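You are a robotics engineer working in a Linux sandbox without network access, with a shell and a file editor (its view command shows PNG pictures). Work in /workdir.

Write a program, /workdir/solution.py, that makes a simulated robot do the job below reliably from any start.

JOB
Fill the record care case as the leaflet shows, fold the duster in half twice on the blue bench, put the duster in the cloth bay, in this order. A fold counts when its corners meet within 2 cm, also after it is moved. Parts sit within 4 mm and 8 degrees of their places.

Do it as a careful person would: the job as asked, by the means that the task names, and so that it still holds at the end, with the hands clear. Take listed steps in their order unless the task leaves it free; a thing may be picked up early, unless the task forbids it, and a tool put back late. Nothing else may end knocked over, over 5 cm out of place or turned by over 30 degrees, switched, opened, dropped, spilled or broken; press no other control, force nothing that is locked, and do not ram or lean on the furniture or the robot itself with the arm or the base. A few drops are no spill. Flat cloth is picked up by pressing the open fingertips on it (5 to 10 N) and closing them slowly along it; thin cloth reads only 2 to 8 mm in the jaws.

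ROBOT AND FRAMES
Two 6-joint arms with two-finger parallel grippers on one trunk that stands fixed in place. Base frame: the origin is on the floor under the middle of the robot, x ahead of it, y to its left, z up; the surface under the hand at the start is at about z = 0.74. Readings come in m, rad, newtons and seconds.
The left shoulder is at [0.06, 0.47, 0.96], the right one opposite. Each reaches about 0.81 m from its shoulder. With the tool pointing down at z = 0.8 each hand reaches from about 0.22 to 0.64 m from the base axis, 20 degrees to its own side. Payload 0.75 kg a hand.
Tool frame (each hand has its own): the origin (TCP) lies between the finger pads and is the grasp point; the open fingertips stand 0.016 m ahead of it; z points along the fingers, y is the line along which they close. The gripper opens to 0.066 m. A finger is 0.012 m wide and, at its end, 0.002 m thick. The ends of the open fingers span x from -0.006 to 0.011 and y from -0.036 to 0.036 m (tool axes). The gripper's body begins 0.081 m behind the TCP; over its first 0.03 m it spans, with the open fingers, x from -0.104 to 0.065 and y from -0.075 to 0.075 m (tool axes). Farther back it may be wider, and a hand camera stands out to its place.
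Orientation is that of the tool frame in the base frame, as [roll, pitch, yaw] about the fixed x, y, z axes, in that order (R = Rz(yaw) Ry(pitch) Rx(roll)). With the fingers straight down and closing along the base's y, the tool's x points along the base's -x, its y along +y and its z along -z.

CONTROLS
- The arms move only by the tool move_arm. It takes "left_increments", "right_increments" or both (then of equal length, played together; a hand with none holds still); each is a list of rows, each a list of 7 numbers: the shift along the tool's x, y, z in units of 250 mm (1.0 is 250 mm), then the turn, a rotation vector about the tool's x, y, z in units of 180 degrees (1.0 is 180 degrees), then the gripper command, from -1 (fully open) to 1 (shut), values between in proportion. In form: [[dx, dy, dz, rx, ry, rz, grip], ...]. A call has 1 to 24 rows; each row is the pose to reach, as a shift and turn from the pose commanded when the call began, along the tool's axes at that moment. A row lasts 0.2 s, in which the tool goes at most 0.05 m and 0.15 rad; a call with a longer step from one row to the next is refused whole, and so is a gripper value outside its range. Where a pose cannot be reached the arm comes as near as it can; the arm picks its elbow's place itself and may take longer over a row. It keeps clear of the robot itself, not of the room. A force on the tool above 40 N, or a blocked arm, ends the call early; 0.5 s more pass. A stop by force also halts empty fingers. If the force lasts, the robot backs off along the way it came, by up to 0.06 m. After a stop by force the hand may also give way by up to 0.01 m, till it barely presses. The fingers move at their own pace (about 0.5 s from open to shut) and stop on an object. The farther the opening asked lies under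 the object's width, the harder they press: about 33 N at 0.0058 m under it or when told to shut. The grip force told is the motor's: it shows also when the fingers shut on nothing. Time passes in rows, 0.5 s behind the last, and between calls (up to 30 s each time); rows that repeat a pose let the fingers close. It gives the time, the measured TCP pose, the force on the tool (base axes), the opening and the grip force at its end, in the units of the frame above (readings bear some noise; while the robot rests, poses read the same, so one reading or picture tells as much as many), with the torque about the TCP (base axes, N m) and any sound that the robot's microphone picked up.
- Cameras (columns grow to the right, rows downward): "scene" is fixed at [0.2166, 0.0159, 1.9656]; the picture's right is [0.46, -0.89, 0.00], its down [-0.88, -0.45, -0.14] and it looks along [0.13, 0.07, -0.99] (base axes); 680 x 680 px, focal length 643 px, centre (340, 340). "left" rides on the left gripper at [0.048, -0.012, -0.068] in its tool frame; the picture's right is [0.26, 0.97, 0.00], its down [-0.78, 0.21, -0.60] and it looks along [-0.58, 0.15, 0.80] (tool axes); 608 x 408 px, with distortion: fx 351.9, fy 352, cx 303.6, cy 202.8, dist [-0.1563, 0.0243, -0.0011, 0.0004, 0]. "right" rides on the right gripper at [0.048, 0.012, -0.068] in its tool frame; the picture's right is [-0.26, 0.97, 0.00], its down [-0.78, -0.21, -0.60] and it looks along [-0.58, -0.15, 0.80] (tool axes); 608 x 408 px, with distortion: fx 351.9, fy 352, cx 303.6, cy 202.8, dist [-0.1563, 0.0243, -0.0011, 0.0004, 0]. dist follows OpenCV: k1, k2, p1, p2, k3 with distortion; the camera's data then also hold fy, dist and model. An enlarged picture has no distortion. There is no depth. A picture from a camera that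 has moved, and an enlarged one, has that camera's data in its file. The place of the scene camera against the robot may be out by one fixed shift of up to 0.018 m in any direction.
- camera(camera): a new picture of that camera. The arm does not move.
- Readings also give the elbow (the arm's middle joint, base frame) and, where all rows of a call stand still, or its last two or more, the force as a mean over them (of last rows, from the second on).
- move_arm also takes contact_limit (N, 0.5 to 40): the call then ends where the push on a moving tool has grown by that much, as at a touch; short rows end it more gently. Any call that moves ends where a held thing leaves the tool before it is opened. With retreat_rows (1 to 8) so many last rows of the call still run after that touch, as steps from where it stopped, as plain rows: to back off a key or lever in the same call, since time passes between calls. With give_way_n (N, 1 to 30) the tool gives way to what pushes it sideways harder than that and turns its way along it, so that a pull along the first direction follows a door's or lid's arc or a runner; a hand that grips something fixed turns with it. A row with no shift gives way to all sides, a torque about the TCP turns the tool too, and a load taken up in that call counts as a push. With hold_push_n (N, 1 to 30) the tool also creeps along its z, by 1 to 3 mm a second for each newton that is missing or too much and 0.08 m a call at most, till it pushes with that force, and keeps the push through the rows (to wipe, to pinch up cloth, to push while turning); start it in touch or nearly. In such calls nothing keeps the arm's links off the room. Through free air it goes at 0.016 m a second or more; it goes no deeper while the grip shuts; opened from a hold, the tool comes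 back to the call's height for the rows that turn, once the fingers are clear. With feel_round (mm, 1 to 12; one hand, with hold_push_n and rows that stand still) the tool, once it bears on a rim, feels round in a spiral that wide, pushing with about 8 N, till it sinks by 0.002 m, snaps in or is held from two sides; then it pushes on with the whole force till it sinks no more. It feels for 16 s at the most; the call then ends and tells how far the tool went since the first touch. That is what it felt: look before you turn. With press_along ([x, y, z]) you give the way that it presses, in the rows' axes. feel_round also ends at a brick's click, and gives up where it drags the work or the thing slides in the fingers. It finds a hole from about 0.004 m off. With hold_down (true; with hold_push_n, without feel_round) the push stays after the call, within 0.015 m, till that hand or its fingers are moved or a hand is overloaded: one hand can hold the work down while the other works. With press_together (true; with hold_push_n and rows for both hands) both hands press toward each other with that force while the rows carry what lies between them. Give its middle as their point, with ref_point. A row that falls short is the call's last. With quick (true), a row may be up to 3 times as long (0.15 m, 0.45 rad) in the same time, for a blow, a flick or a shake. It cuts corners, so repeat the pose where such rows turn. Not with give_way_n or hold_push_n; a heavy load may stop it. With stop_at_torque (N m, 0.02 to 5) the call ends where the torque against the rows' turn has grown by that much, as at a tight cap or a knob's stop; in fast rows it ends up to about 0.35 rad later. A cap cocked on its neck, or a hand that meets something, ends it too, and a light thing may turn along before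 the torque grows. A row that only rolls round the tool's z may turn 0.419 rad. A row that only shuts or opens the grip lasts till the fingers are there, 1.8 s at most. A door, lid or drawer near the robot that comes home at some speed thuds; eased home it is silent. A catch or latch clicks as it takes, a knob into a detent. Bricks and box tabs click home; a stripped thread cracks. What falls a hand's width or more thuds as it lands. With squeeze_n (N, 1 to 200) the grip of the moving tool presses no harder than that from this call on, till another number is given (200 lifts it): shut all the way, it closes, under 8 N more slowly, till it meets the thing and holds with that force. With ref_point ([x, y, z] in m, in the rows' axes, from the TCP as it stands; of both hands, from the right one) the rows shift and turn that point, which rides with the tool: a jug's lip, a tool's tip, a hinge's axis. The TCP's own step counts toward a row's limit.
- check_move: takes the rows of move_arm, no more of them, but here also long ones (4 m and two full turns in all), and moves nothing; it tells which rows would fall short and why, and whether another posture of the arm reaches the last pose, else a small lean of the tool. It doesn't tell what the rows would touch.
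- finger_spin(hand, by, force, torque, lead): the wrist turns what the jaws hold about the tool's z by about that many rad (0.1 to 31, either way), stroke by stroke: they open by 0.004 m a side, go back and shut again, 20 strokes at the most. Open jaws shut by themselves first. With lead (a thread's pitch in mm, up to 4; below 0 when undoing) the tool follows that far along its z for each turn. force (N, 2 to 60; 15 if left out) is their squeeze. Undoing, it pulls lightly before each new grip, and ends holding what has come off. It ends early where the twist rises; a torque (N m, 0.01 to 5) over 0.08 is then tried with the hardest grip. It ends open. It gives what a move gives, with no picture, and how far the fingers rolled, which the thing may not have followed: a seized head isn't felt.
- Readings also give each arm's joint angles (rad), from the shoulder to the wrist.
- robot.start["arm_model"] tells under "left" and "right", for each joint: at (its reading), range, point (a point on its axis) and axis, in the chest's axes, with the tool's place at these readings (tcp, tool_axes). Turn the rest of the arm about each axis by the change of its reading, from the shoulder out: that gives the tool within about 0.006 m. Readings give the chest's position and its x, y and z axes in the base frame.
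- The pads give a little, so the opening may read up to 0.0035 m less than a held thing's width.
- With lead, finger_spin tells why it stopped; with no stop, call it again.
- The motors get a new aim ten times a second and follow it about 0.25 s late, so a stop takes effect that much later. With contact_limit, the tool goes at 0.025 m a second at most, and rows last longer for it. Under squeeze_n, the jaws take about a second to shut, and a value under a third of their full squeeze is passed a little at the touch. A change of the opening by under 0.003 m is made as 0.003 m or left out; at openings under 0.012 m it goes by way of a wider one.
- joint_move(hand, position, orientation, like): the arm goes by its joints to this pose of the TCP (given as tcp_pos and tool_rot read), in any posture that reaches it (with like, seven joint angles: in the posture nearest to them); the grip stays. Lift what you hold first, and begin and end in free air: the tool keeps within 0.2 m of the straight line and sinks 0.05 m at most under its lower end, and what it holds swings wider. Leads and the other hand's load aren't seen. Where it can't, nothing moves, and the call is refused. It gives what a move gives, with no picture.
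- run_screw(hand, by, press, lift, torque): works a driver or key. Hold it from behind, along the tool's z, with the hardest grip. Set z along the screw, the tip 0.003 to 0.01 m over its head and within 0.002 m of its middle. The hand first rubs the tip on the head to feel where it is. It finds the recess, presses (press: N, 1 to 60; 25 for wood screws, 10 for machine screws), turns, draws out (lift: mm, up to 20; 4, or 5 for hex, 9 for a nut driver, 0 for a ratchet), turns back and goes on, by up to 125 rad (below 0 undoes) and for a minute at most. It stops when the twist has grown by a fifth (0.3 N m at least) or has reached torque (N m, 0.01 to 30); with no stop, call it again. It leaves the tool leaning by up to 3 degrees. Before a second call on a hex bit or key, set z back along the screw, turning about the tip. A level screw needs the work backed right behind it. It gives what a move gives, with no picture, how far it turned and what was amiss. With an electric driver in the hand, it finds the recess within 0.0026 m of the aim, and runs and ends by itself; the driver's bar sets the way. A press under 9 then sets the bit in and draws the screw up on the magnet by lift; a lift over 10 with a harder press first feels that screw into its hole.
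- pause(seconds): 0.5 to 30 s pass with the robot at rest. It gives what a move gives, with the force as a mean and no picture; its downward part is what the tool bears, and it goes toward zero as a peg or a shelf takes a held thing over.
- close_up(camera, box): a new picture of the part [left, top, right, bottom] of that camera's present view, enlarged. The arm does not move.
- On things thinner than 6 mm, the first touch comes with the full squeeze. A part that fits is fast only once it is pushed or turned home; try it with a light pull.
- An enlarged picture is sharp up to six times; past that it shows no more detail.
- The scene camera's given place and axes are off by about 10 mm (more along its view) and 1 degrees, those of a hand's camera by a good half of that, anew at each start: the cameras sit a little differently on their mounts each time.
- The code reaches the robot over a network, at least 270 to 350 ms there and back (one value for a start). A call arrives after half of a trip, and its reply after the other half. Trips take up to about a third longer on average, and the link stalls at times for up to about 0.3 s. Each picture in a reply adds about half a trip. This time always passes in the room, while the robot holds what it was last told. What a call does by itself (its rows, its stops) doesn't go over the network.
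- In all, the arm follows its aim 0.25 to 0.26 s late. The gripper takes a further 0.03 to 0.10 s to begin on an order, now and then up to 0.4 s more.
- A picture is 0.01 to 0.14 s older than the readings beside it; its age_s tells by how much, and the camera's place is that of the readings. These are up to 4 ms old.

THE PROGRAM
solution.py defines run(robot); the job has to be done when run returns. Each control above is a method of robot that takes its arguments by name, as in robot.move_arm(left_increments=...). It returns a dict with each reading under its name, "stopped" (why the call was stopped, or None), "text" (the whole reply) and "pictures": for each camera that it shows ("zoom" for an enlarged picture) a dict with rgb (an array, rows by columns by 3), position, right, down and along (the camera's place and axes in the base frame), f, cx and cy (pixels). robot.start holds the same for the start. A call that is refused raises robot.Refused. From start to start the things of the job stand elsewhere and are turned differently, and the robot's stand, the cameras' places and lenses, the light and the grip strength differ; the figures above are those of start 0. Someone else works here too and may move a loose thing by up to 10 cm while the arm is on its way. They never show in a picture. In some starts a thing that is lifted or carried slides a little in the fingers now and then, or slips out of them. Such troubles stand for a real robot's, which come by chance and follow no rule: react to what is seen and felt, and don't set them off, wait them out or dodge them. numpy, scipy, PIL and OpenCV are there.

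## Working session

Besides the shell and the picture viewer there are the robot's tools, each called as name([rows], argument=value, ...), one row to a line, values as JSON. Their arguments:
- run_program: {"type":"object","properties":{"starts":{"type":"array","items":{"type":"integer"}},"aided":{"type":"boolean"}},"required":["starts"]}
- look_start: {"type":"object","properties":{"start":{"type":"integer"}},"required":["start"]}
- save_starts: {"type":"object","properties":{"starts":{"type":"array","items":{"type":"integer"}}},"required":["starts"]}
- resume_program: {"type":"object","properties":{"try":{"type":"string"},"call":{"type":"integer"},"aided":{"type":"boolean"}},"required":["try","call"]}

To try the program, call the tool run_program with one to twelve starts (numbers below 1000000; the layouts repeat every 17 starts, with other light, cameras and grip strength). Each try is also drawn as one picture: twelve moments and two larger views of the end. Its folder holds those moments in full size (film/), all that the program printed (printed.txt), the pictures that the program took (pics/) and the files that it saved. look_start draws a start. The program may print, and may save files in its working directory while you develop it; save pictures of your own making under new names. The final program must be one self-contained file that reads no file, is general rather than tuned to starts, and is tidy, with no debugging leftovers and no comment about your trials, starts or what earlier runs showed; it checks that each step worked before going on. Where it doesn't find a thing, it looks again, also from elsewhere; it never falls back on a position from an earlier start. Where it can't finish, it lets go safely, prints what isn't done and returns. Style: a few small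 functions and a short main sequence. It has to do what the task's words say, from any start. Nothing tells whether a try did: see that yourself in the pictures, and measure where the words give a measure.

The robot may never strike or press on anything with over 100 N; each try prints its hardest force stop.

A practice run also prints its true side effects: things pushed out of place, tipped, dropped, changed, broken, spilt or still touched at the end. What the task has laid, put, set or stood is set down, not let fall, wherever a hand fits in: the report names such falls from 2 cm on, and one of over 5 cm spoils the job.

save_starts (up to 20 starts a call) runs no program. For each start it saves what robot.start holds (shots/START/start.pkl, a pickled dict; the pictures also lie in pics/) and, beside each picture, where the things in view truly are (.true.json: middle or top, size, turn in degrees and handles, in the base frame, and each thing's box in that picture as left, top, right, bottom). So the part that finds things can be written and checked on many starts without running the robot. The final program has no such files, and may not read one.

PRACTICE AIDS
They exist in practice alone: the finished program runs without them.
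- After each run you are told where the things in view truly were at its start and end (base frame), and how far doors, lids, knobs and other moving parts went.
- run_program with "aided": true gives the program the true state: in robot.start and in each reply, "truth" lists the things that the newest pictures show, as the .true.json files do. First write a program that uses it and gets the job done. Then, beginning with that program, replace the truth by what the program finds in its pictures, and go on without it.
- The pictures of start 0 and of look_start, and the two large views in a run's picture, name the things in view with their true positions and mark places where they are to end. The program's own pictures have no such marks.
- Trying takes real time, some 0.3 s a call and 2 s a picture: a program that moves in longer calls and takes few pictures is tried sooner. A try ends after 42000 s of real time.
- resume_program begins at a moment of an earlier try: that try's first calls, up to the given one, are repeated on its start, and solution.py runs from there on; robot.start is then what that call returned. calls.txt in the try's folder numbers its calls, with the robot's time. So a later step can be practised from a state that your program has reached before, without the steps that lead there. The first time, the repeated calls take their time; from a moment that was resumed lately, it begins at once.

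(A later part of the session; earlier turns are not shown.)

```bash
cd /workdir && cat src/60_cloth.py src/70_main.py
```

```text
# ---------------------------------------------------------------- seeing the duster

SIDE = 0.2995
HALF = SIDE / 2 + 0.02  # the most that a folded side may measure
INSET = 0.003
QUARTER_TURN = np.pi / 2
Patch = namedtuple("Patch", "area border")  # points all over the duster, and along its edge where that is not hidden


def yellow_patch(view, middle, half, faint=0.5):
    """The duster as the view shows it within half of a point, with what its sheen makes faint; None if it does not."""
    cell = half / 280
    ticks = np.arange(-half, half, cell)
    points = lift(grid(middle[0] + ticks, middle[1] + ticks), middle[2]).reshape(len(ticks), len(ticks), 3)
    pixels = view.project(points)
    yellow, known = -view.tints(pixels)[..., 1], view.shows(pixels)
    _, labels = cv2.connectedComponents(cv2.morphologyEx(((yellow > faint) & known).astype(np.uint8), cv2.MORPH_OPEN, np.ones((3, 3))))
    area = ((np.bincount(labels.ravel(), (yellow > 0.8).ravel()) * cell ** 2 > 0.002)[labels] & (labels > 0)).astype(np.uint8)
    if not area.any():
        return None
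    cv2.drawContours(area, cv2.findContours(area, cv2.RETR_EXTERNAL, cv2.CHAIN_APPROX_NONE)[0], -1, 1, -1)
    edge = cv2.morphologyEx(area, cv2.MORPH_GRADIENT, cv2.getStructuringElement(cv2.MORPH_CROSS, (3, 3)))
    return Patch(points[area > 0], points[edge & cv2.erode(known.astype(np.uint8), np.ones((7, 7)), borderValue=0) > 0])


def beside_case(scene, view):
    """The view with the case and its parts blanked out."""
    view = without(view, scene.places)
    hide(view, apply(scene.case, grid((-1, 1), (-1, 1), (0, 1)) * (*CASE, RIM)))
    return view


def four_corners(patch):
    """Corners of the straight sides that fit a patch, leftward round from the near right; None if a side is hidden."""
    corners = cv2.boxPoints(cv2.minAreaRect(patch.area[:, :2].astype(np.float32))).astype(float)
    around = corners - corners.mean(0)
    corners, points = corners[np.argsort(np.arctan2(around[:, 1], around[:, 0]))], patch.border[:, :2]
    for width in (0.025, 0.012, 0.006):
        lines = []
        for start, end in zip(corners, np.roll(corners, -1, 0)):
            along, length = unit(end - start), np.linalg.norm(end - start)
            s, d = ((points - start) @ [[along[0], -along[1]], [along[1], along[0]]]).T
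            side = (np.abs(d) < width) & (s > width) & (s < length - width)
            if side.sum() < 40 or np.ptp(s[side]) < 0.4 * length:
                return None
            dx, dy, x, y = cv2.fitLine(points[side].astype(np.float32) * 1000, cv2.DIST_HUBER, 0, 0.01, 0.001).ravel()
            lines.append(np.cross((x / 1000, y / 1000, 1), (dx, dy, 0)))
        crossings = np.cross(np.roll(lines, 1, 0), lines)
        corners = crossings[:, :2] / crossings[:, 2:]
    return lift(corners, BENCH)


def find_duster(scene):
    """The duster in a new picture of the fixed camera."""
    view = View(scene.robot.camera(camera="scene")["pictures"]["scene"])
    view.T = scene.whole.T
    return yellow_patch(beside_case(scene, view), scene.case[:3, 3] + (0.1, 0.3, 0), 0.55)


def see_duster(scene, arm):
    """Its corners as this hand's camera sees them, looking from other sides where that is needed."""
    patch = scene.duster = find_duster(scene)
    for attempt, turn in enumerate(TURNS):
        area = patch.area if patch else apply(scene.case, lift(grid((-0.1, 0.2), (0.2, 0.6)), 0))
        middle, size = (area.min(0) + area.max(0)) / 2, np.ptp(area, axis=0).max()
        if view := look_at(scene, arm, middle, 0.25 + 0.75 * size + 0.05 * min(attempt, 2), turn):
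            patch = yellow_patch(beside_case(scene, view), middle, 0.6 * size + 0.08)
            if patch and (corners := four_corners(patch)) is not None:
                park(scene, arm)
                return corners
    raise Unfinished("the duster's outline was not found")


def duster_moved(scene):
    """Whether the fixed camera now shows it beyond the outline that it had."""
    patch = scene.duster and find_duster(scene)
    if not patch:
        return False
    sides = ConvexHull(scene.duster.area[:, :2]).equations
    return np.mean((lift(patch.area[:, :2], 1) @ sides.T).max(1) > 0.006) > 0.02


def spans(corners):
    """Its two lengths away from the robot and its two lengths across."""
    return np.linalg.norm(corners[[[1, 2], [3, 2]]] - corners[[[0, 3], [0, 1]]], axis=-1)


def edge_touch(corners, side, inset):
    """The touch inside the middle of a side, heading inward; the sides are right, far, left and near."""
    start, end = corners[side], corners[(side + 1) % 4]
    inward = np.cross((0, 0, 1), unit(end - start))
    return np.r_[(start + end) / 2 + inset * inward, bearing(inward), 0, 0]


# ---------------------------------------------------------------- handling cloth
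# A touch is where the fingertips are, their heading, and how they lean ahead and to the left (as tangents).

def touch_at(frame, x, y, z, yaw, ahead=0, left=0):
    return np.r_[apply(frame, (x, y, z)), heading(frame) + yaw, ahead, left]


def touching(touch):
    """The tool pose for a touch."""
    ahead, left = flat(0, 0, 0, touch[3])[:3, :2].T
    z = unit(touch[4] * ahead + touch[5] * left - (0, 0, 1))
    y, T = unit(left - z * (left @ z)), np.eye(4)
    T[:3, :3] = np.c_[np.cross(y, z), y, z]
    return raised(pose(touch[:3]) @ T, 0.0085 * abs(T[2, 0])) @ pose(-PAD)


def present_touch(arm, near):
    """The touch of a hand as it stands, with its heading counted near to this angle."""
    T = arm.T
    yaw = bearing(T[:3, 1] - T[:3, 2] * T[2, 1] / T[2, 2]) - QUARTER_TURN
    lean = apply(flat(0, 0, 0, -yaw), T[:3, 2] / -T[2, 2])[:2]
    return np.r_[apply(raised(T, -0.0085 * abs(T[2, 0])), PAD), near + (yaw - near + np.pi) % (2 * np.pi) - np.pi, lean]


def reaching(arm, touch, level):
    """That pose, leaning farther where the arm's reach needs it; level turns the hand so that it need not roll."""
    out = unit(apply(flat(0, 0, 0, -touch[3]), touch[:3] - arm.foot[:3, 3])[:2])
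    against = min(out @ unit(touch[4:]), 0) * min(np.linalg.norm(touch[4:]) / 0.3, 1)
    more = (np.arctan(out[1] / out[0]), np.sign(out[0]), 0) if level else (0, *unit(out - against * unit(touch[4:])))
    for lean in np.tan(np.arange(0, 1.25, 0.01)):
        T = touching(touch + lean * np.r_[0, 0, 0, more])
        if arm.joints(T)[2] > 0.7 and arm.joints(T)[1] < 1.15:
            return T
    raise Unfinished("the duster is out of the %s hand's reach" % arm.side)


def joint_paths(routes, step, level=False):
    """Each arm's way along its route of touches, all in step."""
    legs = [np.linalg.norm(np.diff(route, axis=0) * np.repeat([1, 0.15], 3), axis=1) for route in routes.values()]
    marks = np.r_[0, np.cumsum(np.max(legs, axis=0))]
    ticks = np.linspace(0, marks[-1], int(marks[-1] / step) + 2)[1:]
    between = {arm: np.transpose([np.interp(ticks, marks, column) for column in np.transpose(route)]) for arm, route in routes.items()}
    return {arm: [arm.joints(reaching(arm, touch, level)) for touch in touches] for arm, touches in between.items()}


def pushing(aim, push):
    """The joint aim with as much on top as makes the soft joints press straight down by push newtons."""
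    levers = [forward(aim)[2, 3] - forward(aim + step)[2, 3] for step in 1e-4 * np.eye(6)]
    return aim + push * GIVE * levers / 1e-4


def press(scene, touches, opening, push):
    """Press the open fingertips on the cloth; gives the joint aims that keep them so."""
    poses, aims = {arm: reaching(arm, touch, True) for arm, touch in touches.items()}, {}
    if any(hand_room(scene, T, opening, None) < 0.001 for T in poses.values()):
        raise Unfinished("there is no room for the hand at the duster")
    for arm, T in poses.items():
        arm.grip = opening
        travel(scene, arm, raised(T, 0.04))
        down = arm.leads([arm.joints(raised(T, height)) for height in np.linspace(0.036, 0, 13)], False)
        aims[arm] = down + [pushing(down[-1], push * share) for share in (0.5, 1, 1, 1)]
    if duster_moved(scene):
        raise Retry("the duster is not where it was")
    play(aims)
    return {arm: rows[-1] for arm, rows in aims.items()}


def set_jaws(aims, opening):
    """Take the jaws to this opening at these aims. Cloth that shifts in them can end a call early."""
    for arm in aims:
        arm.grip = opening
    for _ in range(2):
        with suppress(Retry):
            return play({arm: [aim] for arm, aim in aims.items()})


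def holds_cloth(arm):
    return arm.grip == 0 and arm.opening > 0.0008


def carry(routes, step=0.015):
    """Take the pinched cloth from where the hands are along their routes."""
    paths = joint_paths({arm: [present_touch(arm, route[0][3]), *route] for arm, route in routes.items()}, step)
    for _ in range(4):
        try:
            play({arm: arm.leads(path, True) for arm, path in paths.items()})
            paths = None
        except Retry:
            done = sum(np.linalg.norm(np.array(path) - arm.q, axis=1) for arm, path in paths.items()).argmin()
            paths = {arm: path[done:] for arm, path in paths.items()}
        if not all(map(holds_cloth, routes)):
            raise Retry("the duster is not in the jaws")
        if not paths:
            return
    raise Retry("an arm is held up")


def pinch(scene, touches, opening, push, creep=0):
    """Press on the cloth, shut the jaws slowly along it while the touches creep by so much, and lift the tips clear."""
    aims = press(scene, touches, opening, push)
    ways = {arm: arm.joints(reaching(arm, touch + creep, True)) - arm.joints(reaching(arm, touch, True)) for arm, touch in touches.items()}
    for share in [*np.linspace(0.1, 1, 10), 1]:
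        set_jaws({arm: aim + share * ways[arm] for arm, aim in aims.items()}, opening * (1 - share))
    carry({arm: [present_touch(arm, touch[3]) + (0, 0, 0.01, 0, 0, 0)] for arm, touch in touches.items()}, 0.004)


def release(scene, arms):
    """Open the jaws slowly where they are, and take the hands away."""
    aims = {arm: backward(inv(arm.shoulder) @ arm.aim) for arm in arms if arm.grip == 0}
    for opening in (0.008, 0.014, 0.02):
        set_jaws(aims, opening)
    for arm in arms:
        persist(arm.follow, arm.line(arm.T, raised(arm.T, 0.04), 0.006))
    for arm in arms:
        park(scene, arm)


def slide(scene, arm, start, goal):
    """Pull the cloth over the bench under the open fingertips."""
    press(scene, {arm: start}, OPEN, 5)
    path = [arm.q] + joint_paths({arm: [start, goal]}, 0.008, True)[arm]
    ways = np.clip(np.diff(path, axis=0) / 0.0012, -1, 1)
    ways[:, 1] = 1
    aims = [pushing(arm.lead(q, way), 5) for q, way in zip(path[1:], ways)]
    play({arm: aims + aims[-1:]})
    release(scene, [arm])


# ---------------------------------------------------------------- folding the duster
# Both hands pinch the ends of the fold line and lift it, so that the halves hang side by side. They are laid down
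# trailing, as a layer that is pushed keeps a wave; the second time they are drawn up over the bench's edge.
# The routes are the right hand's touches: in the folding frame for the folds, in the case's frame into the bay.

SPREAD = np.array([0.17, 0.19])  # the middle of the duster before it is folded
FIRST_FOLD = [
    (0.14, 0.065, 0.16, 1.27, 0.5, 0), (0.108, 0.095, 0.16, 0.97, 0.5, 0), (0.073, 0.145, 0.16, 0.67, 0.5, 0),
    (0.03, 0.216, 0.147, 0.3, 0.4, 0.1), (0.032, 0.178, 0.125, 0.23, 0.3, 0.1), (0.035, 0.135, 0.095, 0.15, 0.2, 0.1),
    (0.037, 0.098, 0.06, 0.09, 0.1, 0.1), (0.04, 0.069, 0.025, 0.05, 0.1, 0.1), (0.04, 0.049, 0.004, 0.02, 0.1, 0.1)]
SECOND_FOLD = [
    (-0.03, 0.061, 0.15, QUARTER_TURN, 0.5, 0.2), (-0.03, 0.061, 0.04, QUARTER_TURN, 0.5, 0.4),
    (0.02, 0.061, 0.012, QUARTER_TURN, 0.5, 0.3), (0.15, 0.061, 0.005, QUARTER_TURN, 0.5, 0.3)]
INTO_BAY = [
    (0.04, 0.222, 0.052, 0.68, 0.3, 0.3), (0.07, 0.165, 0.052, 0.3, 0.3, 0.3), (0.058, 0.115, 0.04, -0.08, 0.3, 0.2),
    (0.005, 0.074, 0.022, -0.48, 0.3, 0.2), (-0.056, 0.026, 0.014, -0.68, 0.3, 0.2)]


def folding_frame(scene, left, right):
    """A frame on the bench's near edge, between the arms and clear of the case's left wall."""
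    leftmost = apply(scene.case, lift(outline(CASE, 0, 0.01)[0], 0))[:, 1].max()
    return flat(scene.edge, max(leftmost, (left.foot + right.foot)[1, 3] / 2 + 0.02), BENCH)


def next_pull(frame, corners):
    """The pull by one side that the open duster needs to lie flat and square where both hands reach it, if any."""
    slack, off = SIDE - spans(corners).min(1), SPREAD - apply(inv(frame), corners.mean(0))[:2]
    askew = abs(edge_touch(corners, 0, 0)[3] - QUARTER_TURN)
    if slack.max() < 0.011 and np.abs(off).max() < 0.015 and askew < 0.08:
        return None
    axis = slack.argmax() if slack.max() > 0.011 else np.abs(off).argmax()
    outward = np.eye(2)[axis] * np.sign(off[axis])
    start = edge_touch(corners, int(np.round(bearing(outward) / QUARTER_TURN) + 1) % 4, 0.04)
    goal = touch_at(frame, *SPREAD + (SIDE / 2 - 0.04) * outward, 0, bearing(-outward))
    goal[:2] += outward * max(slack[axis] + 0.005 - (goal - start)[:2] @ outward, 0)
    for touch in (start, goal):
        touch[3] = (touch[3] + 0.75 * np.pi) % np.pi - 0.75 * np.pi
    return start, goal


def fold(scene, left, right, corners, route, leans, inset, opening, push):
    """Fold the duster along the line from the middle of its right side to the middle of its left side."""
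    touches, seen = {left: edge_touch(corners, 2, 0.012)}, see_duster(scene, right)
    for more in np.arange(0, 0.013, 0.002):
        touches[right] = edge_touch(seen, 0, inset + more) + (0, 0, 0, 0, leans[0], 0)
        if hand_room(scene, reaching(right, touches[right], True), opening, None) > 0.001:
            break
    touches = {right: touches[right], left: np.r_[touches[left][:3], touches[right][3], leans[1], 0]}
    pinch(scene, touches, opening, push)
    lifted = {arm: present_touch(arm, QUARTER_TURN) + (0, 0, 0.15, 0, 0, 0) for arm in touches}
    carry({arm: [touch] for arm, touch in lifted.items()})
    for arm, touch in lifted.items():
        arm.trim = arm.trim + arm.joints(reaching(arm, touch, False)) - arm.q
    width = np.linalg.norm((lifted[left] - lifted[right])[:2]) + 0.004
    route = [touch_at(folding_frame(scene, left, right), *touch) for touch in route]
    carry({right: route, left: [touch + (width * np.cos(touch[3]), width * np.sin(touch[3]), 0, 0, leans[1] - touch[4], 0) for touch in route]})
    release(scene, [left, right])


def fold_twice(scene, arms):
    """Look at the duster and take the next step with it, till it lies folded in four."""
    left, right = arms
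    for _ in range(16):
        corners = see_duster(scene, left)
        lengths = spans(corners).mean(1)
        folded = lengths < 0.7 * SIDE
        if (lengths[folded] > HALF).any():
            raise Unfinished("the duster's corners do not meet")
        if folded.all():
            return
        try:
            if folded.any():
                fold(scene, left, right, corners, SECOND_FOLD, (0.5, -0.25), INSET, 0.045, 26)
            elif pull := next_pull(folding_frame(scene, left, right), corners):
                slide(scene, left, *pull)
            else:
                fold(scene, left, right, corners, FIRST_FOLD, (0.45, 0), 0.012, 0.04, 14)
        except Retry:
            release(scene, arms)
    raise Unfinished("the duster could not be folded")


# ---------------------------------------------------------------- putting the duster in its bay

def corner_tip(scene, arm, guess, inward):
    """Where a corner's tip is, from two close views, as it may stand up."""
    crossings, points = [], []
    for turn in (-0.6, 0.4):
        view = look_at(scene, arm, guess + 0.01 * inward, 0.18, turn)
        patch = view and yellow_patch(beside_case(scene, view), guess + 0.03 * inward, 0.07)
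        if patch is None:
            raise Retry("the duster's corner is not where it was")
        depths = patch.area @ inward
        points.append(patch.area[depths < depths.min() + 0.001].mean(0))
        ray = unit(points[-1] - view.T[:3, 3])
        crossings.append(np.eye(3) - np.outer(ray, ray))
    return np.r_[np.linalg.solve(sum(crossings), sum(map(np.dot, crossings, points)))[:2], BENCH]


def draw_in(scene, arm, bite):
    """Take the closed corner, where all layers join, and draw the duster in a curve over the wall into the bay.

    One finger holds the layers down; the other, a little lower, sweeps the tip up against it.
    A small bite takes all layers, where a large one would take only the upper two.
    """
    corners = see_duster(scene, arm)
    inward = unit(corners[3] - corners[1])
    ahead, tip = np.cross(inward, (0, 0, 1)), corner_tip(scene, arm, corners[1], inward)
    opening = bite + 0.005
    touch = np.r_[tip + (bite - opening / 2) * inward + 0.007 * ahead, bearing(ahead), 0.2, 0.05]
    pinch(scene, {arm: touch}, opening, 20, np.r_[(opening / 2 + 0.002) * inward, 0, 0, 0.07])
    carry({arm: [touch_at(scene.case, *touch) for touch in INTO_BAY]}, 0.01)


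def in_bay(scene, arm):
    """Whether the hand's camera shows the duster inside the bay, no larger than a neat quarter."""
    middle = apply(scene.case, (*BAY[0], FLOOR + 0.004))
    view = look_at(scene, arm, middle + (0, 0.03, 0), 0.42, 0)
    patch = view and yellow_patch(without(view, scene.places), middle, 0.2, faint=0.65)
    park(scene, arm)
    if patch is None:
        return False
    size = cv2.minAreaRect(patch.area[:, :2].astype(np.float32))[1]
    return within(BAY, apply(inv(scene.case), patch.area)).min() > -0.012 and max(size) < HALF


def stow(scene, arms):
    """Lay the folded duster in the bay, and see that all is in its place."""
    right = arms[1]
    for bite in (0.02, 0.023, 0.026, 0.03):
        survey(scene, arms)
        try:
            draw_in(scene, right, bite)
            break
        except Retry:
            continue
        finally:
            release(scene, [right])
    survey(scene, arms)
    if not in_bay(scene, right):
        raise Unfinished("the duster does not lie folded in its bay")
    for part in PARTS:
        if not scene.seated(part):
            raise Unfinished("the %s has left its pocket" % part.name)


# ---------------------------------------------------------------- the job

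def get_ready(robot, arms):
    """Clear the fixed camera's view, find the case, and calibrate both arms on it."""
    for aside in (0.24, 0.34, 0.14):
        for arm in arms:
            persist(arm.jump, arm.parking(aside))
        with suppress(Unfinished):
            scene = Scene(robot)
            break
    else:
        raise Unfinished("the case was not found")
    for arm in arms:
        calibrate(arm, scene.case)
    return scene


def give_up(arm):
    """Set down what the hand holds, let go and lift the hand clear."""
    def rows(heights):
        return {arm.side + "_increments": [arm.row(raised(arm.aim, height)) for height in heights]}

    with suppress(arm.robot.Refused):
        if arm.grip == 0:
            arm.robot.move_arm(**rows(np.linspace(-0.01, -0.24, 24)), contact_limit=15)
            arm.grip = min(arm.opening + 2 * EASE + 0.004, OPEN)
            arm.robot.move_arm(**rows([0, 0, 0]))
        if arm.T[2, 3] < SAFE:
            arm.robot.move_arm(**rows(np.linspace(0.01, 0.12, 12)))


def run(robot):
    arms = [Arm(robot, "left"), Arm(robot, "right")]
    steps = {"fill the case": pack, "fold the duster twice": fold_twice, "put the duster in its bay": stow}
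    try:
        scene = get_ready(robot, arms)
        for name, step in list(steps.items()):
            step(scene, arms)
            del steps[name]
    except (Unfinished, Retry, robot.Refused) as trouble:
        for arm in arms:
            give_up(arm)
        print("Stopped: %s. Not done: %s." % (trouble, "; ".join(steps)))
```

```bash
cd /workdir && cat src/10_geometry.py src/20_vision.py src/25_parts.py
```

```text
"""Fill the record care case, fold the duster twice and lay it in the cloth bay.

All poses are 4x4 matrices in one room frame: that of the scene camera, levelled on the case.
The case also serves as the target on which both arms are calibrated.
"""
from collections import namedtuple
from contextlib import suppress
from copy import copy
from functools import cache
from itertools import product

import cv2
import numpy as np
from scipy.optimize import least_squares
from scipy.spatial import ConvexHull
from scipy.spatial.transform import Rotation

BENCH = 0.74


class Unfinished(Exception):
    """A step of the job could not be done."""


class Retry(Exception):
    """Things are not as they were seen, or an arm was stopped; the step begins anew with a fresh look."""


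# ---------------------------------------------------------------- geometry

def pose(shift=(0, 0, 0), turn=(0, 0, 0)):
    T = np.eye(4)
    T[:3, :3] = cv2.Rodrigues(np.array(turn, float))[0]
    T[:3, 3] = shift
    return T


def flat(x, y, z, yaw=0.0):
    return pose((x, y, z), (0, 0, yaw))


def inv(T):
    U = np.eye(4)
    U[:3, :3] = T[:3, :3].T
    U[:3, 3] = -U[:3, :3] @ T[:3, 3]
    return U


def apply(T, points):
    return np.asarray(points) @ T[:3, :3].T + T[:3, 3]


def twist(T):
    """Shift and rotation vector of a pose."""
    return np.r_[T[:3, 3], Rotation.from_matrix(T[:3, :3]).as_rotvec()]


def bearing(v):
    return np.arctan2(v[1], v[0])


def heading(T):
    return bearing(T[:, 0])


def raised(T, height):
    return pose((0, 0, height)) @ T


def blend(A, B, share):
    step = share * twist(inv(A) @ B)
    return A @ pose(step[:3], step[3:])


def tool(point, yaw, tilt=0.0):
    """Tool pose with the fingers down, leaning by tilt toward the heading yaw; they close across it."""
    return pose(point, (0, 0, yaw)) @ pose(turn=(0, np.pi - tilt, 0))


def unit(v):
    return v / (np.linalg.norm(v, axis=-1, keepdims=True) + 1e-12)


def lift(points, z):
    return np.c_[points, np.broadcast_to(z, len(points))]


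def grid(*axes):
    return np.stack(np.meshgrid(*axes, indexing="ij"), -1).reshape(-1, len(axes))


def outside(core, radius, points):
    """Signed distance in the plane from a rectangle of half size core, grown by radius."""
    d = np.abs(points[..., :2]) - core
    return np.linalg.norm(np.maximum(d, 0), axis=-1) + np.minimum(d.max(-1), 0) - radius


def outline(core, radius, spacing):
    """Points round that grown rectangle, and their outward normals."""
    points, normals = [], []
    if radius > 0:
        count = 4 * int(np.ceil(radius * np.pi / 2 / spacing))
        angle = (np.arange(count) + 0.5) * 2 * np.pi / count
        normals.append(np.c_[np.cos(angle), np.sin(angle)])
        points.append(np.sign(normals[0]) * core + radius * normals[0])
    for axis, sign in product((0, 1), (-1, 1)):
        count = int(2 * core[1 - axis] / spacing)
        along = ((np.arange(count) + 0.5) / max(count, 1) * 2 - 1) * core[1 - axis]
        normals.append(np.tile(sign * np.eye(2)[axis], (count, 1)))
        points.append(normals[-1] * (core[axis] + radius) + np.outer(along, np.eye(2)[1 - axis]))
    return np.vstack(points), np.vstack(normals)


# ---------------------------------------------------------------- pictures

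class View:
    """A picture with its lens and its camera's pose: as told, and as corrected (T)."""

    def __init__(self, picture):
        self.rgb = picture["rgb"]
        self.smooth = cv2.GaussianBlur(self.rgb.astype(np.float32), (0, 0), 0.8)
        self.focal = np.array([picture["f"], picture.get("fy", picture["f"])])
        self.centre = np.array([picture["cx"], picture["cy"]]) - 0.5
        self.dist = np.array(picture.get("dist", np.zeros(5)), float)
        axes = np.column_stack([picture[k] for k in ("right", "down", "along")])
        self.told = self.T = pose(picture["position"], Rotation.from_matrix(axes).as_rotvec())
        self.hidden = np.zeros(self.rgb.shape[:2], np.uint8)
        sample = self.smooth[::8, ::8].reshape(-1, 3) + 8
        blue = sample[:, 2] / sample[:, 0]
        self.bench = np.median(sample[blue >= np.quantile(blue, 0.7)], axis=0)  # the bluest large thing in a wide view

    def project(self, points):
        d = (points - self.T[:3, 3]) @ self.T[:3, :3]
        depth = np.maximum(d[..., 2], 1e-3)
        x, y = d[..., 0] / depth, d[..., 1] / depth
        k1, k2, p1, p2, k3 = self.dist
        r2 = np.minimum(x * x + y * y, 2.0)
        gain = 1 + r2 * (k1 + r2 * (k2 + r2 * k3))
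        bent = [x * gain + 2 * p1 * x * y + p2 * (r2 + 2 * x * x), y * gain + 2 * p2 * x * y + p1 * (r2 + 2 * y * y)]
        return np.stack(bent, -1) * self.focal + self.centre

    def shows(self, pixels, margin=3):
        height, width = self.hidden.shape
        u, v = np.moveaxis(np.clip(pixels, 0, (width - 1, height - 1)).astype(int), -1, 0)
        return (u >= margin) & (u < width - margin) & (v >= margin) & (v < height - margin) & (self.hidden[v, u] == 0)

    def colours(self, pixels):
        """Colours at a table of pixels (rows x columns x 2)."""
        return cv2.remap(self.smooth, pixels.astype(np.float32), None, cv2.INTER_LINEAR, borderMode=cv2.BORDER_REPLICATE)

    def tints(self, pixels):
        """Those colours against that of the bench, as PAINTS has them."""
        return np.log((self.colours(pixels) + 8) / self.bench) @ np.array([[3, 0, 1], [-3, -3, 1], [0, 3, 1]]) / 3

    def top_view(self, xs, ys, z):
        """The picture as a map of the plane at height z, and where it is known."""
        pixels = self.project(lift(grid(xs, ys), z)).reshape(len(xs), len(ys), 2)
        return self.colours(pixels), self.shows(pixels)


def edge_pixels(view, edges, T):
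    """Those edge points of a model at T that the view can see, with their pixels and normals there."""
    points, tangents = edges(apply(inv(T), view.T[:3, 3]))
    pixels = view.project(apply(T, points))
    along = unit(view.project(apply(T, points + 1e-4 * tangents)) - pixels)
    seen = view.shows(pixels)
    return points[seen], pixels[seen], along[seen] @ [[0, -1], [1, 0]]


def find_edges(view, pixels, normals, span, signed):
    """Offset and strength of the sharpest step in colour (signed: rise in red) along each normal."""
    steps = np.arange(-span - 1, span + 1.01, 0.5)
    line = pixels[:, None] + steps[:, None] * normals[:, None]
    side = (normals @ [[0, 1], [-1, 0]])[:, None]
    profile = sum(view.colours(line + k * side) for k in (-1, 0, 1)) / 3
    rise = profile[:, 2:] - profile[:, :-2]
    rise = rise[..., 0] if signed else np.linalg.norm(rise, axis=-1) / 1.5
    peak = (rise[:, 1:-1] >= rise[:, :-2]) & (rise[:, 1:-1] >= rise[:, 2:])
    merit = peak * np.sqrt(np.maximum(rise[:, 1:-1], 0)) * np.exp(-0.7 * (steps[2:-2] / span) ** 2)
    best = merit.argmax(1)
    a, b, c = (rise[np.arange(len(best)), best + k] for k in range(3))
    offset = steps[best + 2] + 0.25 * np.clip((a - c) / np.minimum(a - 2 * b + c, -1e-6), -1, 1)
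    return offset, np.where(merit.max(1) > 0, b, 0)


def align(view, edges, T, sigma, spans, signed=False):
    """Move a model from T, about as far as sigma allows, till its edges lie on those of the picture.

    Gives the pose, the share of its edges that were found there, and the pose's information matrix.
    """
    start, prior, share, information = T, np.diag(1 / np.square(sigma)), 0.0, np.zeros((6, 6))
    for span in spans:
        points, pixels, normals = edge_pixels(view, edges, T)
        if len(points) < 25:
            return T, 0.0, information
        offset, strength = find_edges(view, pixels, normals, span, signed)
        moved = [view.project(apply(T @ pose(d[:3], d[3:]), points)) for d in 1e-6 * np.eye(6)]
        J = ((np.array(moved) - pixels) * normals).sum(-1).T / 1e-6
        drift, step = twist(inv(start) @ T), np.zeros(6)
        for scale in span / np.array([1.5, 2.5, 4, 4]):
            weight = np.clip((strength - 1.5) / 6, 0, 1) / (1 + ((offset - J @ step) / scale) ** 2) / scale ** 2
            information = J.T @ (weight[:, None] * J) / 4
            step = np.linalg.solve(information + prior, J.T @ (weight * offset) / 4 - prior @ drift)
        T = T @ pose(step[:3], step[3:])
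        share = np.mean((np.abs(offset - J @ step) < span / 2) & (strength > 3))
    return T, share, information


# ---------------------------------------------------------------- the case

FLOOR, FOAM, RIM = 0.006, 0.018, 0.030
DEPTH = FOAM - FLOOR
CASE = np.array([0.1025, 0.185])
TRAY = (0.0, -0.098), (0.0965, 0.081), 0.0
BAY = (0.0, 0.084), (0.0965, 0.095), 0.0
POCKETS = {  # middle, half size and radius, in the order of the leaflet
    "bubble level": ((0.0, -0.158), (0, 0), 0.015),
    "single adapter": ((0.0, -0.109), (0, 0), 0.020),
    "record weight": ((0.0, -0.049), (0, 0), 0.026),
    "spare stylus pod": ((-0.066, -0.154), (0.016, 0.016), 0.0),
    "record brush": ((-0.066, -0.070), (0.017, 0.047), 0.0),
    "stylus fluid bottle": ((0.066, -0.102), (0, 0), 0.013),
    "stylus brush": ((0.066, -0.154), (0, 0), 0.010),
    "wash bottle": ((0.066, -0.046), (0, 0), 0.018),
}


def within(shape, points):
    middle, core, radius = shape
    return -outside(core, radius, points[..., :2] - middle)


def case_edges(eye):
    """The edges of the case that can be seen from eye, each directed with its lighter side to the left."""
    found = []

    def depth(shape, points, z):
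        return within(shape, eye + (points - eye) * (z - eye[2]) / (points[:, 2:] - eye[2]))

    def add(points, lighter, seen):
        found.append((points[seen], lift(lighter[seen] @ [[0, -1], [1, 0]], 0)))

    for pocket in POCKETS.values():
        points, out = outline(pocket[1], pocket[2], 0.003)
        top, bottom = lift(points + pocket[0], FOAM), lift(points + pocket[0], FLOOR)
        add(top, -out, (depth(pocket, top, FLOOR) > 0.001) & (depth(TRAY, top, RIM) > 0.001))
        add(top, out, (depth(pocket, top, FLOOR) < -0.003) & (depth(TRAY, top, RIM) > 0.001))
        add(bottom, -out, (depth(pocket, bottom, FOAM) > 0.001) & (depth(TRAY, bottom, RIM) > 0.001))
    points, out = outline(CASE, 0, 0.006)
    add(lift(points, RIM), -out, ((eye[:2] - points) * out).sum(1) < -0.005)
    points, out = outline(TRAY[1], 0, 0.006)
    facing = ((eye[:2] - points - TRAY[0]) * out).sum(1)
    add(lift(points + TRAY[0], RIM), out, facing > 0.005)
    add(lift(points + TRAY[0], FOAM), out, facing < -0.005)
    return tuple(np.vstack(part) for part in zip(*found))


def match_case(view, around, span, yaws):
    """Where a map of the case's light wood best matches the view, within span of a point."""
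    cell, half = 0.004, 0.22
    ticks = np.arange(-span - half, span + half, cell)
    colours, known = view.top_view(around[0] + ticks, around[1] + ticks, BENCH + FOAM)
    wood = np.clip((colours[..., 0] - 0.75 * colours[..., 2]) / np.median(view.smooth[..., 1]), 0.25, 0.6)
    wood = np.where(known, wood - 0.4, 0).astype(np.float32)
    inner, best = np.arange(-half, half, cell), (-np.inf,)
    for yaw in yaws:
        points = apply(flat(0, 0, 0, -yaw), lift(grid(inner, inner), 0))
        light = (within(TRAY, points) < 0) | np.any([within(p, points) > 0.001 for p in POCKETS.values()], axis=0)
        edge = outside(CASE, 0, points)
        model = np.where(edge < 0, np.where(within(BAY, points) > 0.01, 0.3, 2.0 * light - 1), -1.0 * (edge < 0.012))
        scores = cv2.matchTemplate(wood, model.reshape(len(inner), -1).astype(np.float32), cv2.TM_CCORR)
        _, score, _, (column, row) = cv2.minMaxLoc(scores)
        if score > best[0]:
            best = score, flat(around[0] + ticks[row] + half, around[1] + ticks[column] + half, BENCH, yaw)
    return best[1]


def fit_case(view, guess, sigma=(0.02, 0.02, 0.02, 0.05, 0.05, 0.1), spans=(12, 9, 6, 4, 2.5, 1.5, 1.5)):
    return align(view, case_edges, guess, sigma, spans, signed=True)



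# ---------------------------------------------------------------- the parts

PAINTS = {  # against the bench, in logarithms: red over green, blue over green, brightness
    "green": (-0.44, -0.75, -0.5), "lime": (0.06, -1.09, 0.3), "steel": (0.01, 0.0, -0.35), "bevel": (0.15, -0.15, 0.2),
    "satin": (0.15, -0.15, 0.46), "black": (0.16, -0.15, -0.75), "gold": (0.41, -1.2, -0.3), "bronze": (0.24, -0.8, -0.7),
    "white": (0.16, -0.19, 0.25), "red": (1.08, -0.2, -0.26), "velvet": (0.5, -0.13, -0.67), "wood": (0.47, -0.37, -0.42),
    "amber": (0.55, -0.45, -0.69), "yellow": (0.31, -0.89, -0.3), "orange": (0.76, -0.74, -0.43), "blue": (-0.31, 0.22, -0.17),
    "paper": (0.2, -0.27, 0.6),
}


class Part:
    """A rectangle of half size core, grown by a radius that changes with height.

    The profile runs from the foot to the top as (radius, height, paint up to there), in mm like core.
    The fingers hold it between the two heights of band; load is its weight in newtons.
    """

    def __init__(self, name, core, band, profile, load=0.3):
        self.name, self.core, self.band, self.load = name, np.array(core) / 1000, np.array(band) / 1000, load
        steps = np.array([(0, 0)] + [p[:2] for p in profile]) / 1000
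        self.radii, self.heights = steps[:, 0], steps[:, 1] + 1e-7 * np.arange(len(steps))
        self.height, self.round = self.heights[-1], not self.core.any()
        self.long = core[0] > core[1]
        self.middle = np.array([0, 0, self.height / 2])
        self.symmetry = 24 if self.round else 4 if core[0] == core[1] else 2
        self.width = 2 * (self.core[1] + self.radius(self.band[1] - 0.003))
        self.size = np.hypot(*self.core) + self.radii.max()
        rings, paints = [steps[0]], []
        for start, end, (_, _, paint) in zip(steps, steps[1:], profile):
            count = int(np.linalg.norm(end - start) / 0.003) + 1
            rings += list(np.linspace(start, end, count + 1)[1:])
            paints += [paint] * count
        turns = (np.arange(48 if self.round else 16) + 0.5) * np.pi / (24 if self.round else 8)
        slants = np.c_[np.cos(turns), np.sin(turns)]
        sides, across = outline(self.core, 0, 0.003)
        points, normals = np.vstack([sides, np.sign(slants) * self.core]), np.vstack([across, slants])
        order = np.argsort(np.arctan2(*(points + 0.001 * normals).T[::-1]))
        points, normals = points[order], normals[order]
        self.mesh = np.array([lift(points + r * (normals if r >= 0 else points / self.core[1]), z) for r, z in rings])
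        self.paints = np.array(paints)

    def sunk(self):
        """What shows of it in its pocket."""
        shown, first = copy(self), np.argmax(self.mesh[:, 0, 2] >= DEPTH)
        shown.mesh, shown.paints = self.mesh[first:], self.paints[first:]
        return shown

    def radius(self, z):
        return np.interp(z, self.heights, self.radii)

    def distance(self, points):
        """About how far points lie outside of it."""
        z = points[..., 2]
        radius = self.radius(np.clip(z, 0.001, self.height - 0.001))
        return np.maximum(outside(self.core, radius, points), np.maximum(-z, z - self.height))

    def unhidden(self, points, eye):
        rays = points[:, None] + unit(eye - points)[:, None] * np.geomspace(0.0012, 0.08, 14)[:, None]
        inside = (outside(self.core, self.radius(rays[..., 2]), rays) < -0.0003) & (rays[..., 2] < self.height - 0.0003)
        return ~(inside & (rays[..., 2] > 0)).any(1)

    def faces(self, eye):
        """For each face of the mesh, the area that it shows to the eye; below zero where it faces away."""
        beside = np.roll(self.mesh, -1, 1)
        normals = np.cross(beside[1:] - self.mesh[:-1], self.mesh[1:] - beside[:-1]) / 2
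        return (unit(eye - self.mesh[:-1]) * normals).sum(-1)

    def edges(self, eye):
        """Its outline and the borders between its paints, as far as the eye sees them."""
        mesh, front = self.mesh, self.faces(eye) > -1e-10
        level = (front[1:] != front[:-1]) | (front[1:] & (self.paints[1:] != self.paints[:-1])[:, None])
        upright = front != np.roll(front, 1, 1)
        start = np.vstack([mesh[1:-1][level], mesh[:-1][upright]])
        end = np.vstack([np.roll(mesh, -1, 1)[1:-1][level], mesh[1:][upright]])
        seen = self.unhidden((start + end) / 2, eye) & (np.linalg.norm(end - start, axis=1) > 0.0005)
        return (start + end)[seen] / 2, unit(end - start)[seen]

    def spots(self, eye, count):
        """Points spread evenly over what the eye sees of it, and their paints."""
        middles = ((self.mesh[:-1] + np.roll(self.mesh, -1, 1)[1:]) / 2).reshape(-1, 3)
        area = np.cumsum(np.maximum(self.faces(eye).ravel(), 0) * self.unhidden(middles, eye))
        chosen = np.searchsorted(area, (np.arange(count) + 0.5) / count * area[-1])
        return middles[chosen], self.paints[chosen // self.mesh.shape[1]]

    def halo(self, eye):
        """Points that the eye sees just beside it."""
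        turns, points = np.linspace(0, 2 * np.pi, 16, endpoint=False), self.mesh.reshape(-1, 3)
        aside = np.c_[np.cos(turns), np.sin(turns)] @ np.linalg.svd([eye - self.middle])[2][1:]
        return points[(points @ aside.T).argmax(0)] + 0.004 * aside

    def stances(self, upright):
        """The ways it can rest on a level surface, with its middle over the origin."""
        tips = [(0, 0, 0)] if upright else [(np.pi / 2, 0, 0), (np.pi, 0, 0)] + [(0, np.pi / 2, 0)] * self.long
        for tip in tips:
            T = pose(turn=tip) @ pose(-self.middle)
            T = raised(T, -apply(T, self.mesh)[..., 2].min())
            span = 2 * np.pi if abs(T[2, 2]) < 0.5 else 2 * np.pi / self.symmetry
            yield from (flat(0, 0, 0, yaw) @ T for yaw in np.arange(0, span, np.pi / 12))


PARTS = [  # in the order of the leaflet
    Part("bubble level", (0, 0), (13, 25), [
        (14, 0, "green"), (14, 25, "green"), (13, 26, "green"), (11, 26.1, "green"), (0, 26.2, "lime")]),
    Part("single adapter", (0, 0), (10.5, 20), [
        (19, 0, "steel"), (19, 20.3, "steel"), (11, 27.6, "bevel"), (3.6, 27.6, "satin"), (0, 27.6, "black")]),
    Part("record weight", (0, 0), (29, 44), [
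        (24.9, 0, "bronze"), (24.9, 20.4, "bronze"), (23.6, 21.6, "gold"), (11, 24.2, "gold"), (11, 35.3, "gold"),
        (13.2, 35.3, "gold"), (14, 36.1, "gold"), (14, 42.8, "gold"), (12.8, 44, "gold"), (0, 44, "gold")], load=4.6),
    Part("spare stylus pod", (13.5, 13.5), (13, 30), [
        (0.7, 0, "white"), (1.5, 0.8, "white"), (1.5, 19.8, "white"), (1.2, 20.6, "red"), (1.2, 30.9, "red"),
        (0.3, 31.8, "red"), (-13, 31.8, "red")]),
    Part("record brush", (42, 12), (13, 26), [
        (3.4, 0, "velvet"), (4.2, 0.8, "velvet"), (4.2, 5.5, "velvet"), (3, 7.5, "velvet"), (4, 10.3, "wood"),
        (4, 25.6, "wood"), (2.9, 28.5, "wood"), (0, 29.6, "wood"), (-11.5, 29.6, "wood")]),
    Part("stylus fluid bottle", (0, 0), (18, 36), [
        (12, 0, "amber"), (12, 15.4, "amber"), (12, 34, "yellow"), (12, 36.1, "amber"), (7.9, 44.8, "amber"),
        (7.9, 61.1, "black"), (7.1, 61.9, "black"), (0, 61.9, "black")]),
    Part("stylus brush", (0, 0), (13, 30), [
        (9, 0, "orange"), (9, 29.6, "orange"), (6, 35.6, "orange"), (5, 35.6, "orange"), (5, 41.7, "black"),
        (4.3, 42.4, "black"), (0, 42.4, "black")]),
    Part("wash bottle", (0, 0), (42, 65), [
        (17, 0, "blue"), (17, 18.7, "blue"), (17, 55.7, "white"), (17, 65.3, "blue"), (9.5, 74.5, "blue"),
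        (8.5, 79.4, "blue"), (9.6, 79.4, "white"), (9.6, 94.8, "white"), (8.6, 95.8, "white"), (0, 95.8, "white")]),
]


def resemblance(view, part, T, shifts=np.zeros((1, 3))):
    """How well the view shows the part's paints, and others beside them, for each shift of T."""
    eye = apply(inv(T), view.T[:3, 3])
    spots, paints = part.spots(eye, 80)
    pixels = view.project(apply(T, np.vstack([spots, part.halo(eye)])) + shifts[:, None])
    tints, seen = view.tints(pixels), view.shows(pixels)
    own = likeness(tints[:, :80], np.array([PAINTS[paint] for paint in paints])) * seen[:, :80]
    beside = np.max([likeness(tints[:, 80:], PAINTS[paint]) for paint in set(part.paints) - {"steel", "black"}], axis=0)
    return own.sum(1) / np.maximum(seen[:, :80].sum(1), 40) - 0.5 * beside.mean(1)


def likeness(tints, paint):
    spread = (0.1, 0.18, 0.45) + np.abs(paint) * (0.14, 0.14, 0)
    return 1 / (1 + (((tints - paint) / spread) ** 2).sum(-1) ** 2)


def support(case, point):
    """Height of what a part would stand on at this point."""
    local = apply(inv(case), point)
    if outside(CASE, 0, local) > 0:
        return BENCH
    return BENCH + (FLOOR if max(within(shape, local) for shape in (BAY, *POCKETS.values())) > 0 else FOAM)


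def search_part(view, part, case, free, upright):
    """Poses at which the view resembles the part, on the free bench or in the case, the best first."""
    cell, found = 0.004, []
    xs, ys = case[0, 3] + np.arange(-0.25, 0.5, cell), case[1, 3] + np.arange(-0.5, 0.6, cell)
    points = lift(grid(xs, ys), BENCH + part.height / 2)
    pixels = view.project(points).reshape(len(xs), len(ys), 2)
    tints = view.tints(pixels)
    paint = np.max([likeness(tints, PAINTS[paint]) for paint in set(part.paints) - {"steel", "black", "white"}], axis=0)
    paint, blur = paint * view.shows(pixels), part.width / cell / 3
    peaks = (cv2.GaussianBlur(paint, (0, 0), blur) - cv2.GaussianBlur(paint, (0, 0), 3 * blur)).ravel() * free(points)
    shifts = lift(grid(*[np.arange(-1, 1.01, 0.125) * (0.012 + part.height / 4)] * 2), 0)
    for _ in range(8 if upright else 4):
        point = points[peaks.argmax()]
        peaks[np.linalg.norm(points - point, axis=1) < 0.03] = -1
        for stance in part.stances(upright):
            T = flat(point[0], point[1], support(case, point)) @ stance
            scores = resemblance(view, part, T, shifts) * free(point + shifts)
            found.append((scores.max(), pose(shifts[scores.argmax()]) @ T))
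    return [T for score, T in sorted(found, key=lambda pair: -pair[0])[:6] if score > 0.25]


def fit_part(view, part, T, shift, tilt=1e-5, rise=1e-5):
    """Refine a part's pose, known to within shift, tilt and rise; also gives how sure that match is."""
    span = shift * view.focal[0] / np.linalg.norm(apply(T, part.middle) - view.T[:3, 3])
    spread = np.array([shift, shift, rise, tilt, tilt, 0.2])
    level = pose(apply(T, part.middle))
    posed = inv(level) @ T

    def edges(eye):
        points, tangents = part.edges(apply(inv(posed), eye))
        return apply(posed, points), tangents @ posed[:3, :3].T

    if part.round and abs(T[2, 2]) > 0.7:
        spread[5] = 1e-5
    level, share, _ = align(view, edges, level, spread, np.geomspace(np.clip(1.5 * span, 4, 40), 2, 7))
    return level @ posed, share + resemblance(view, part, level @ posed)[0]
```

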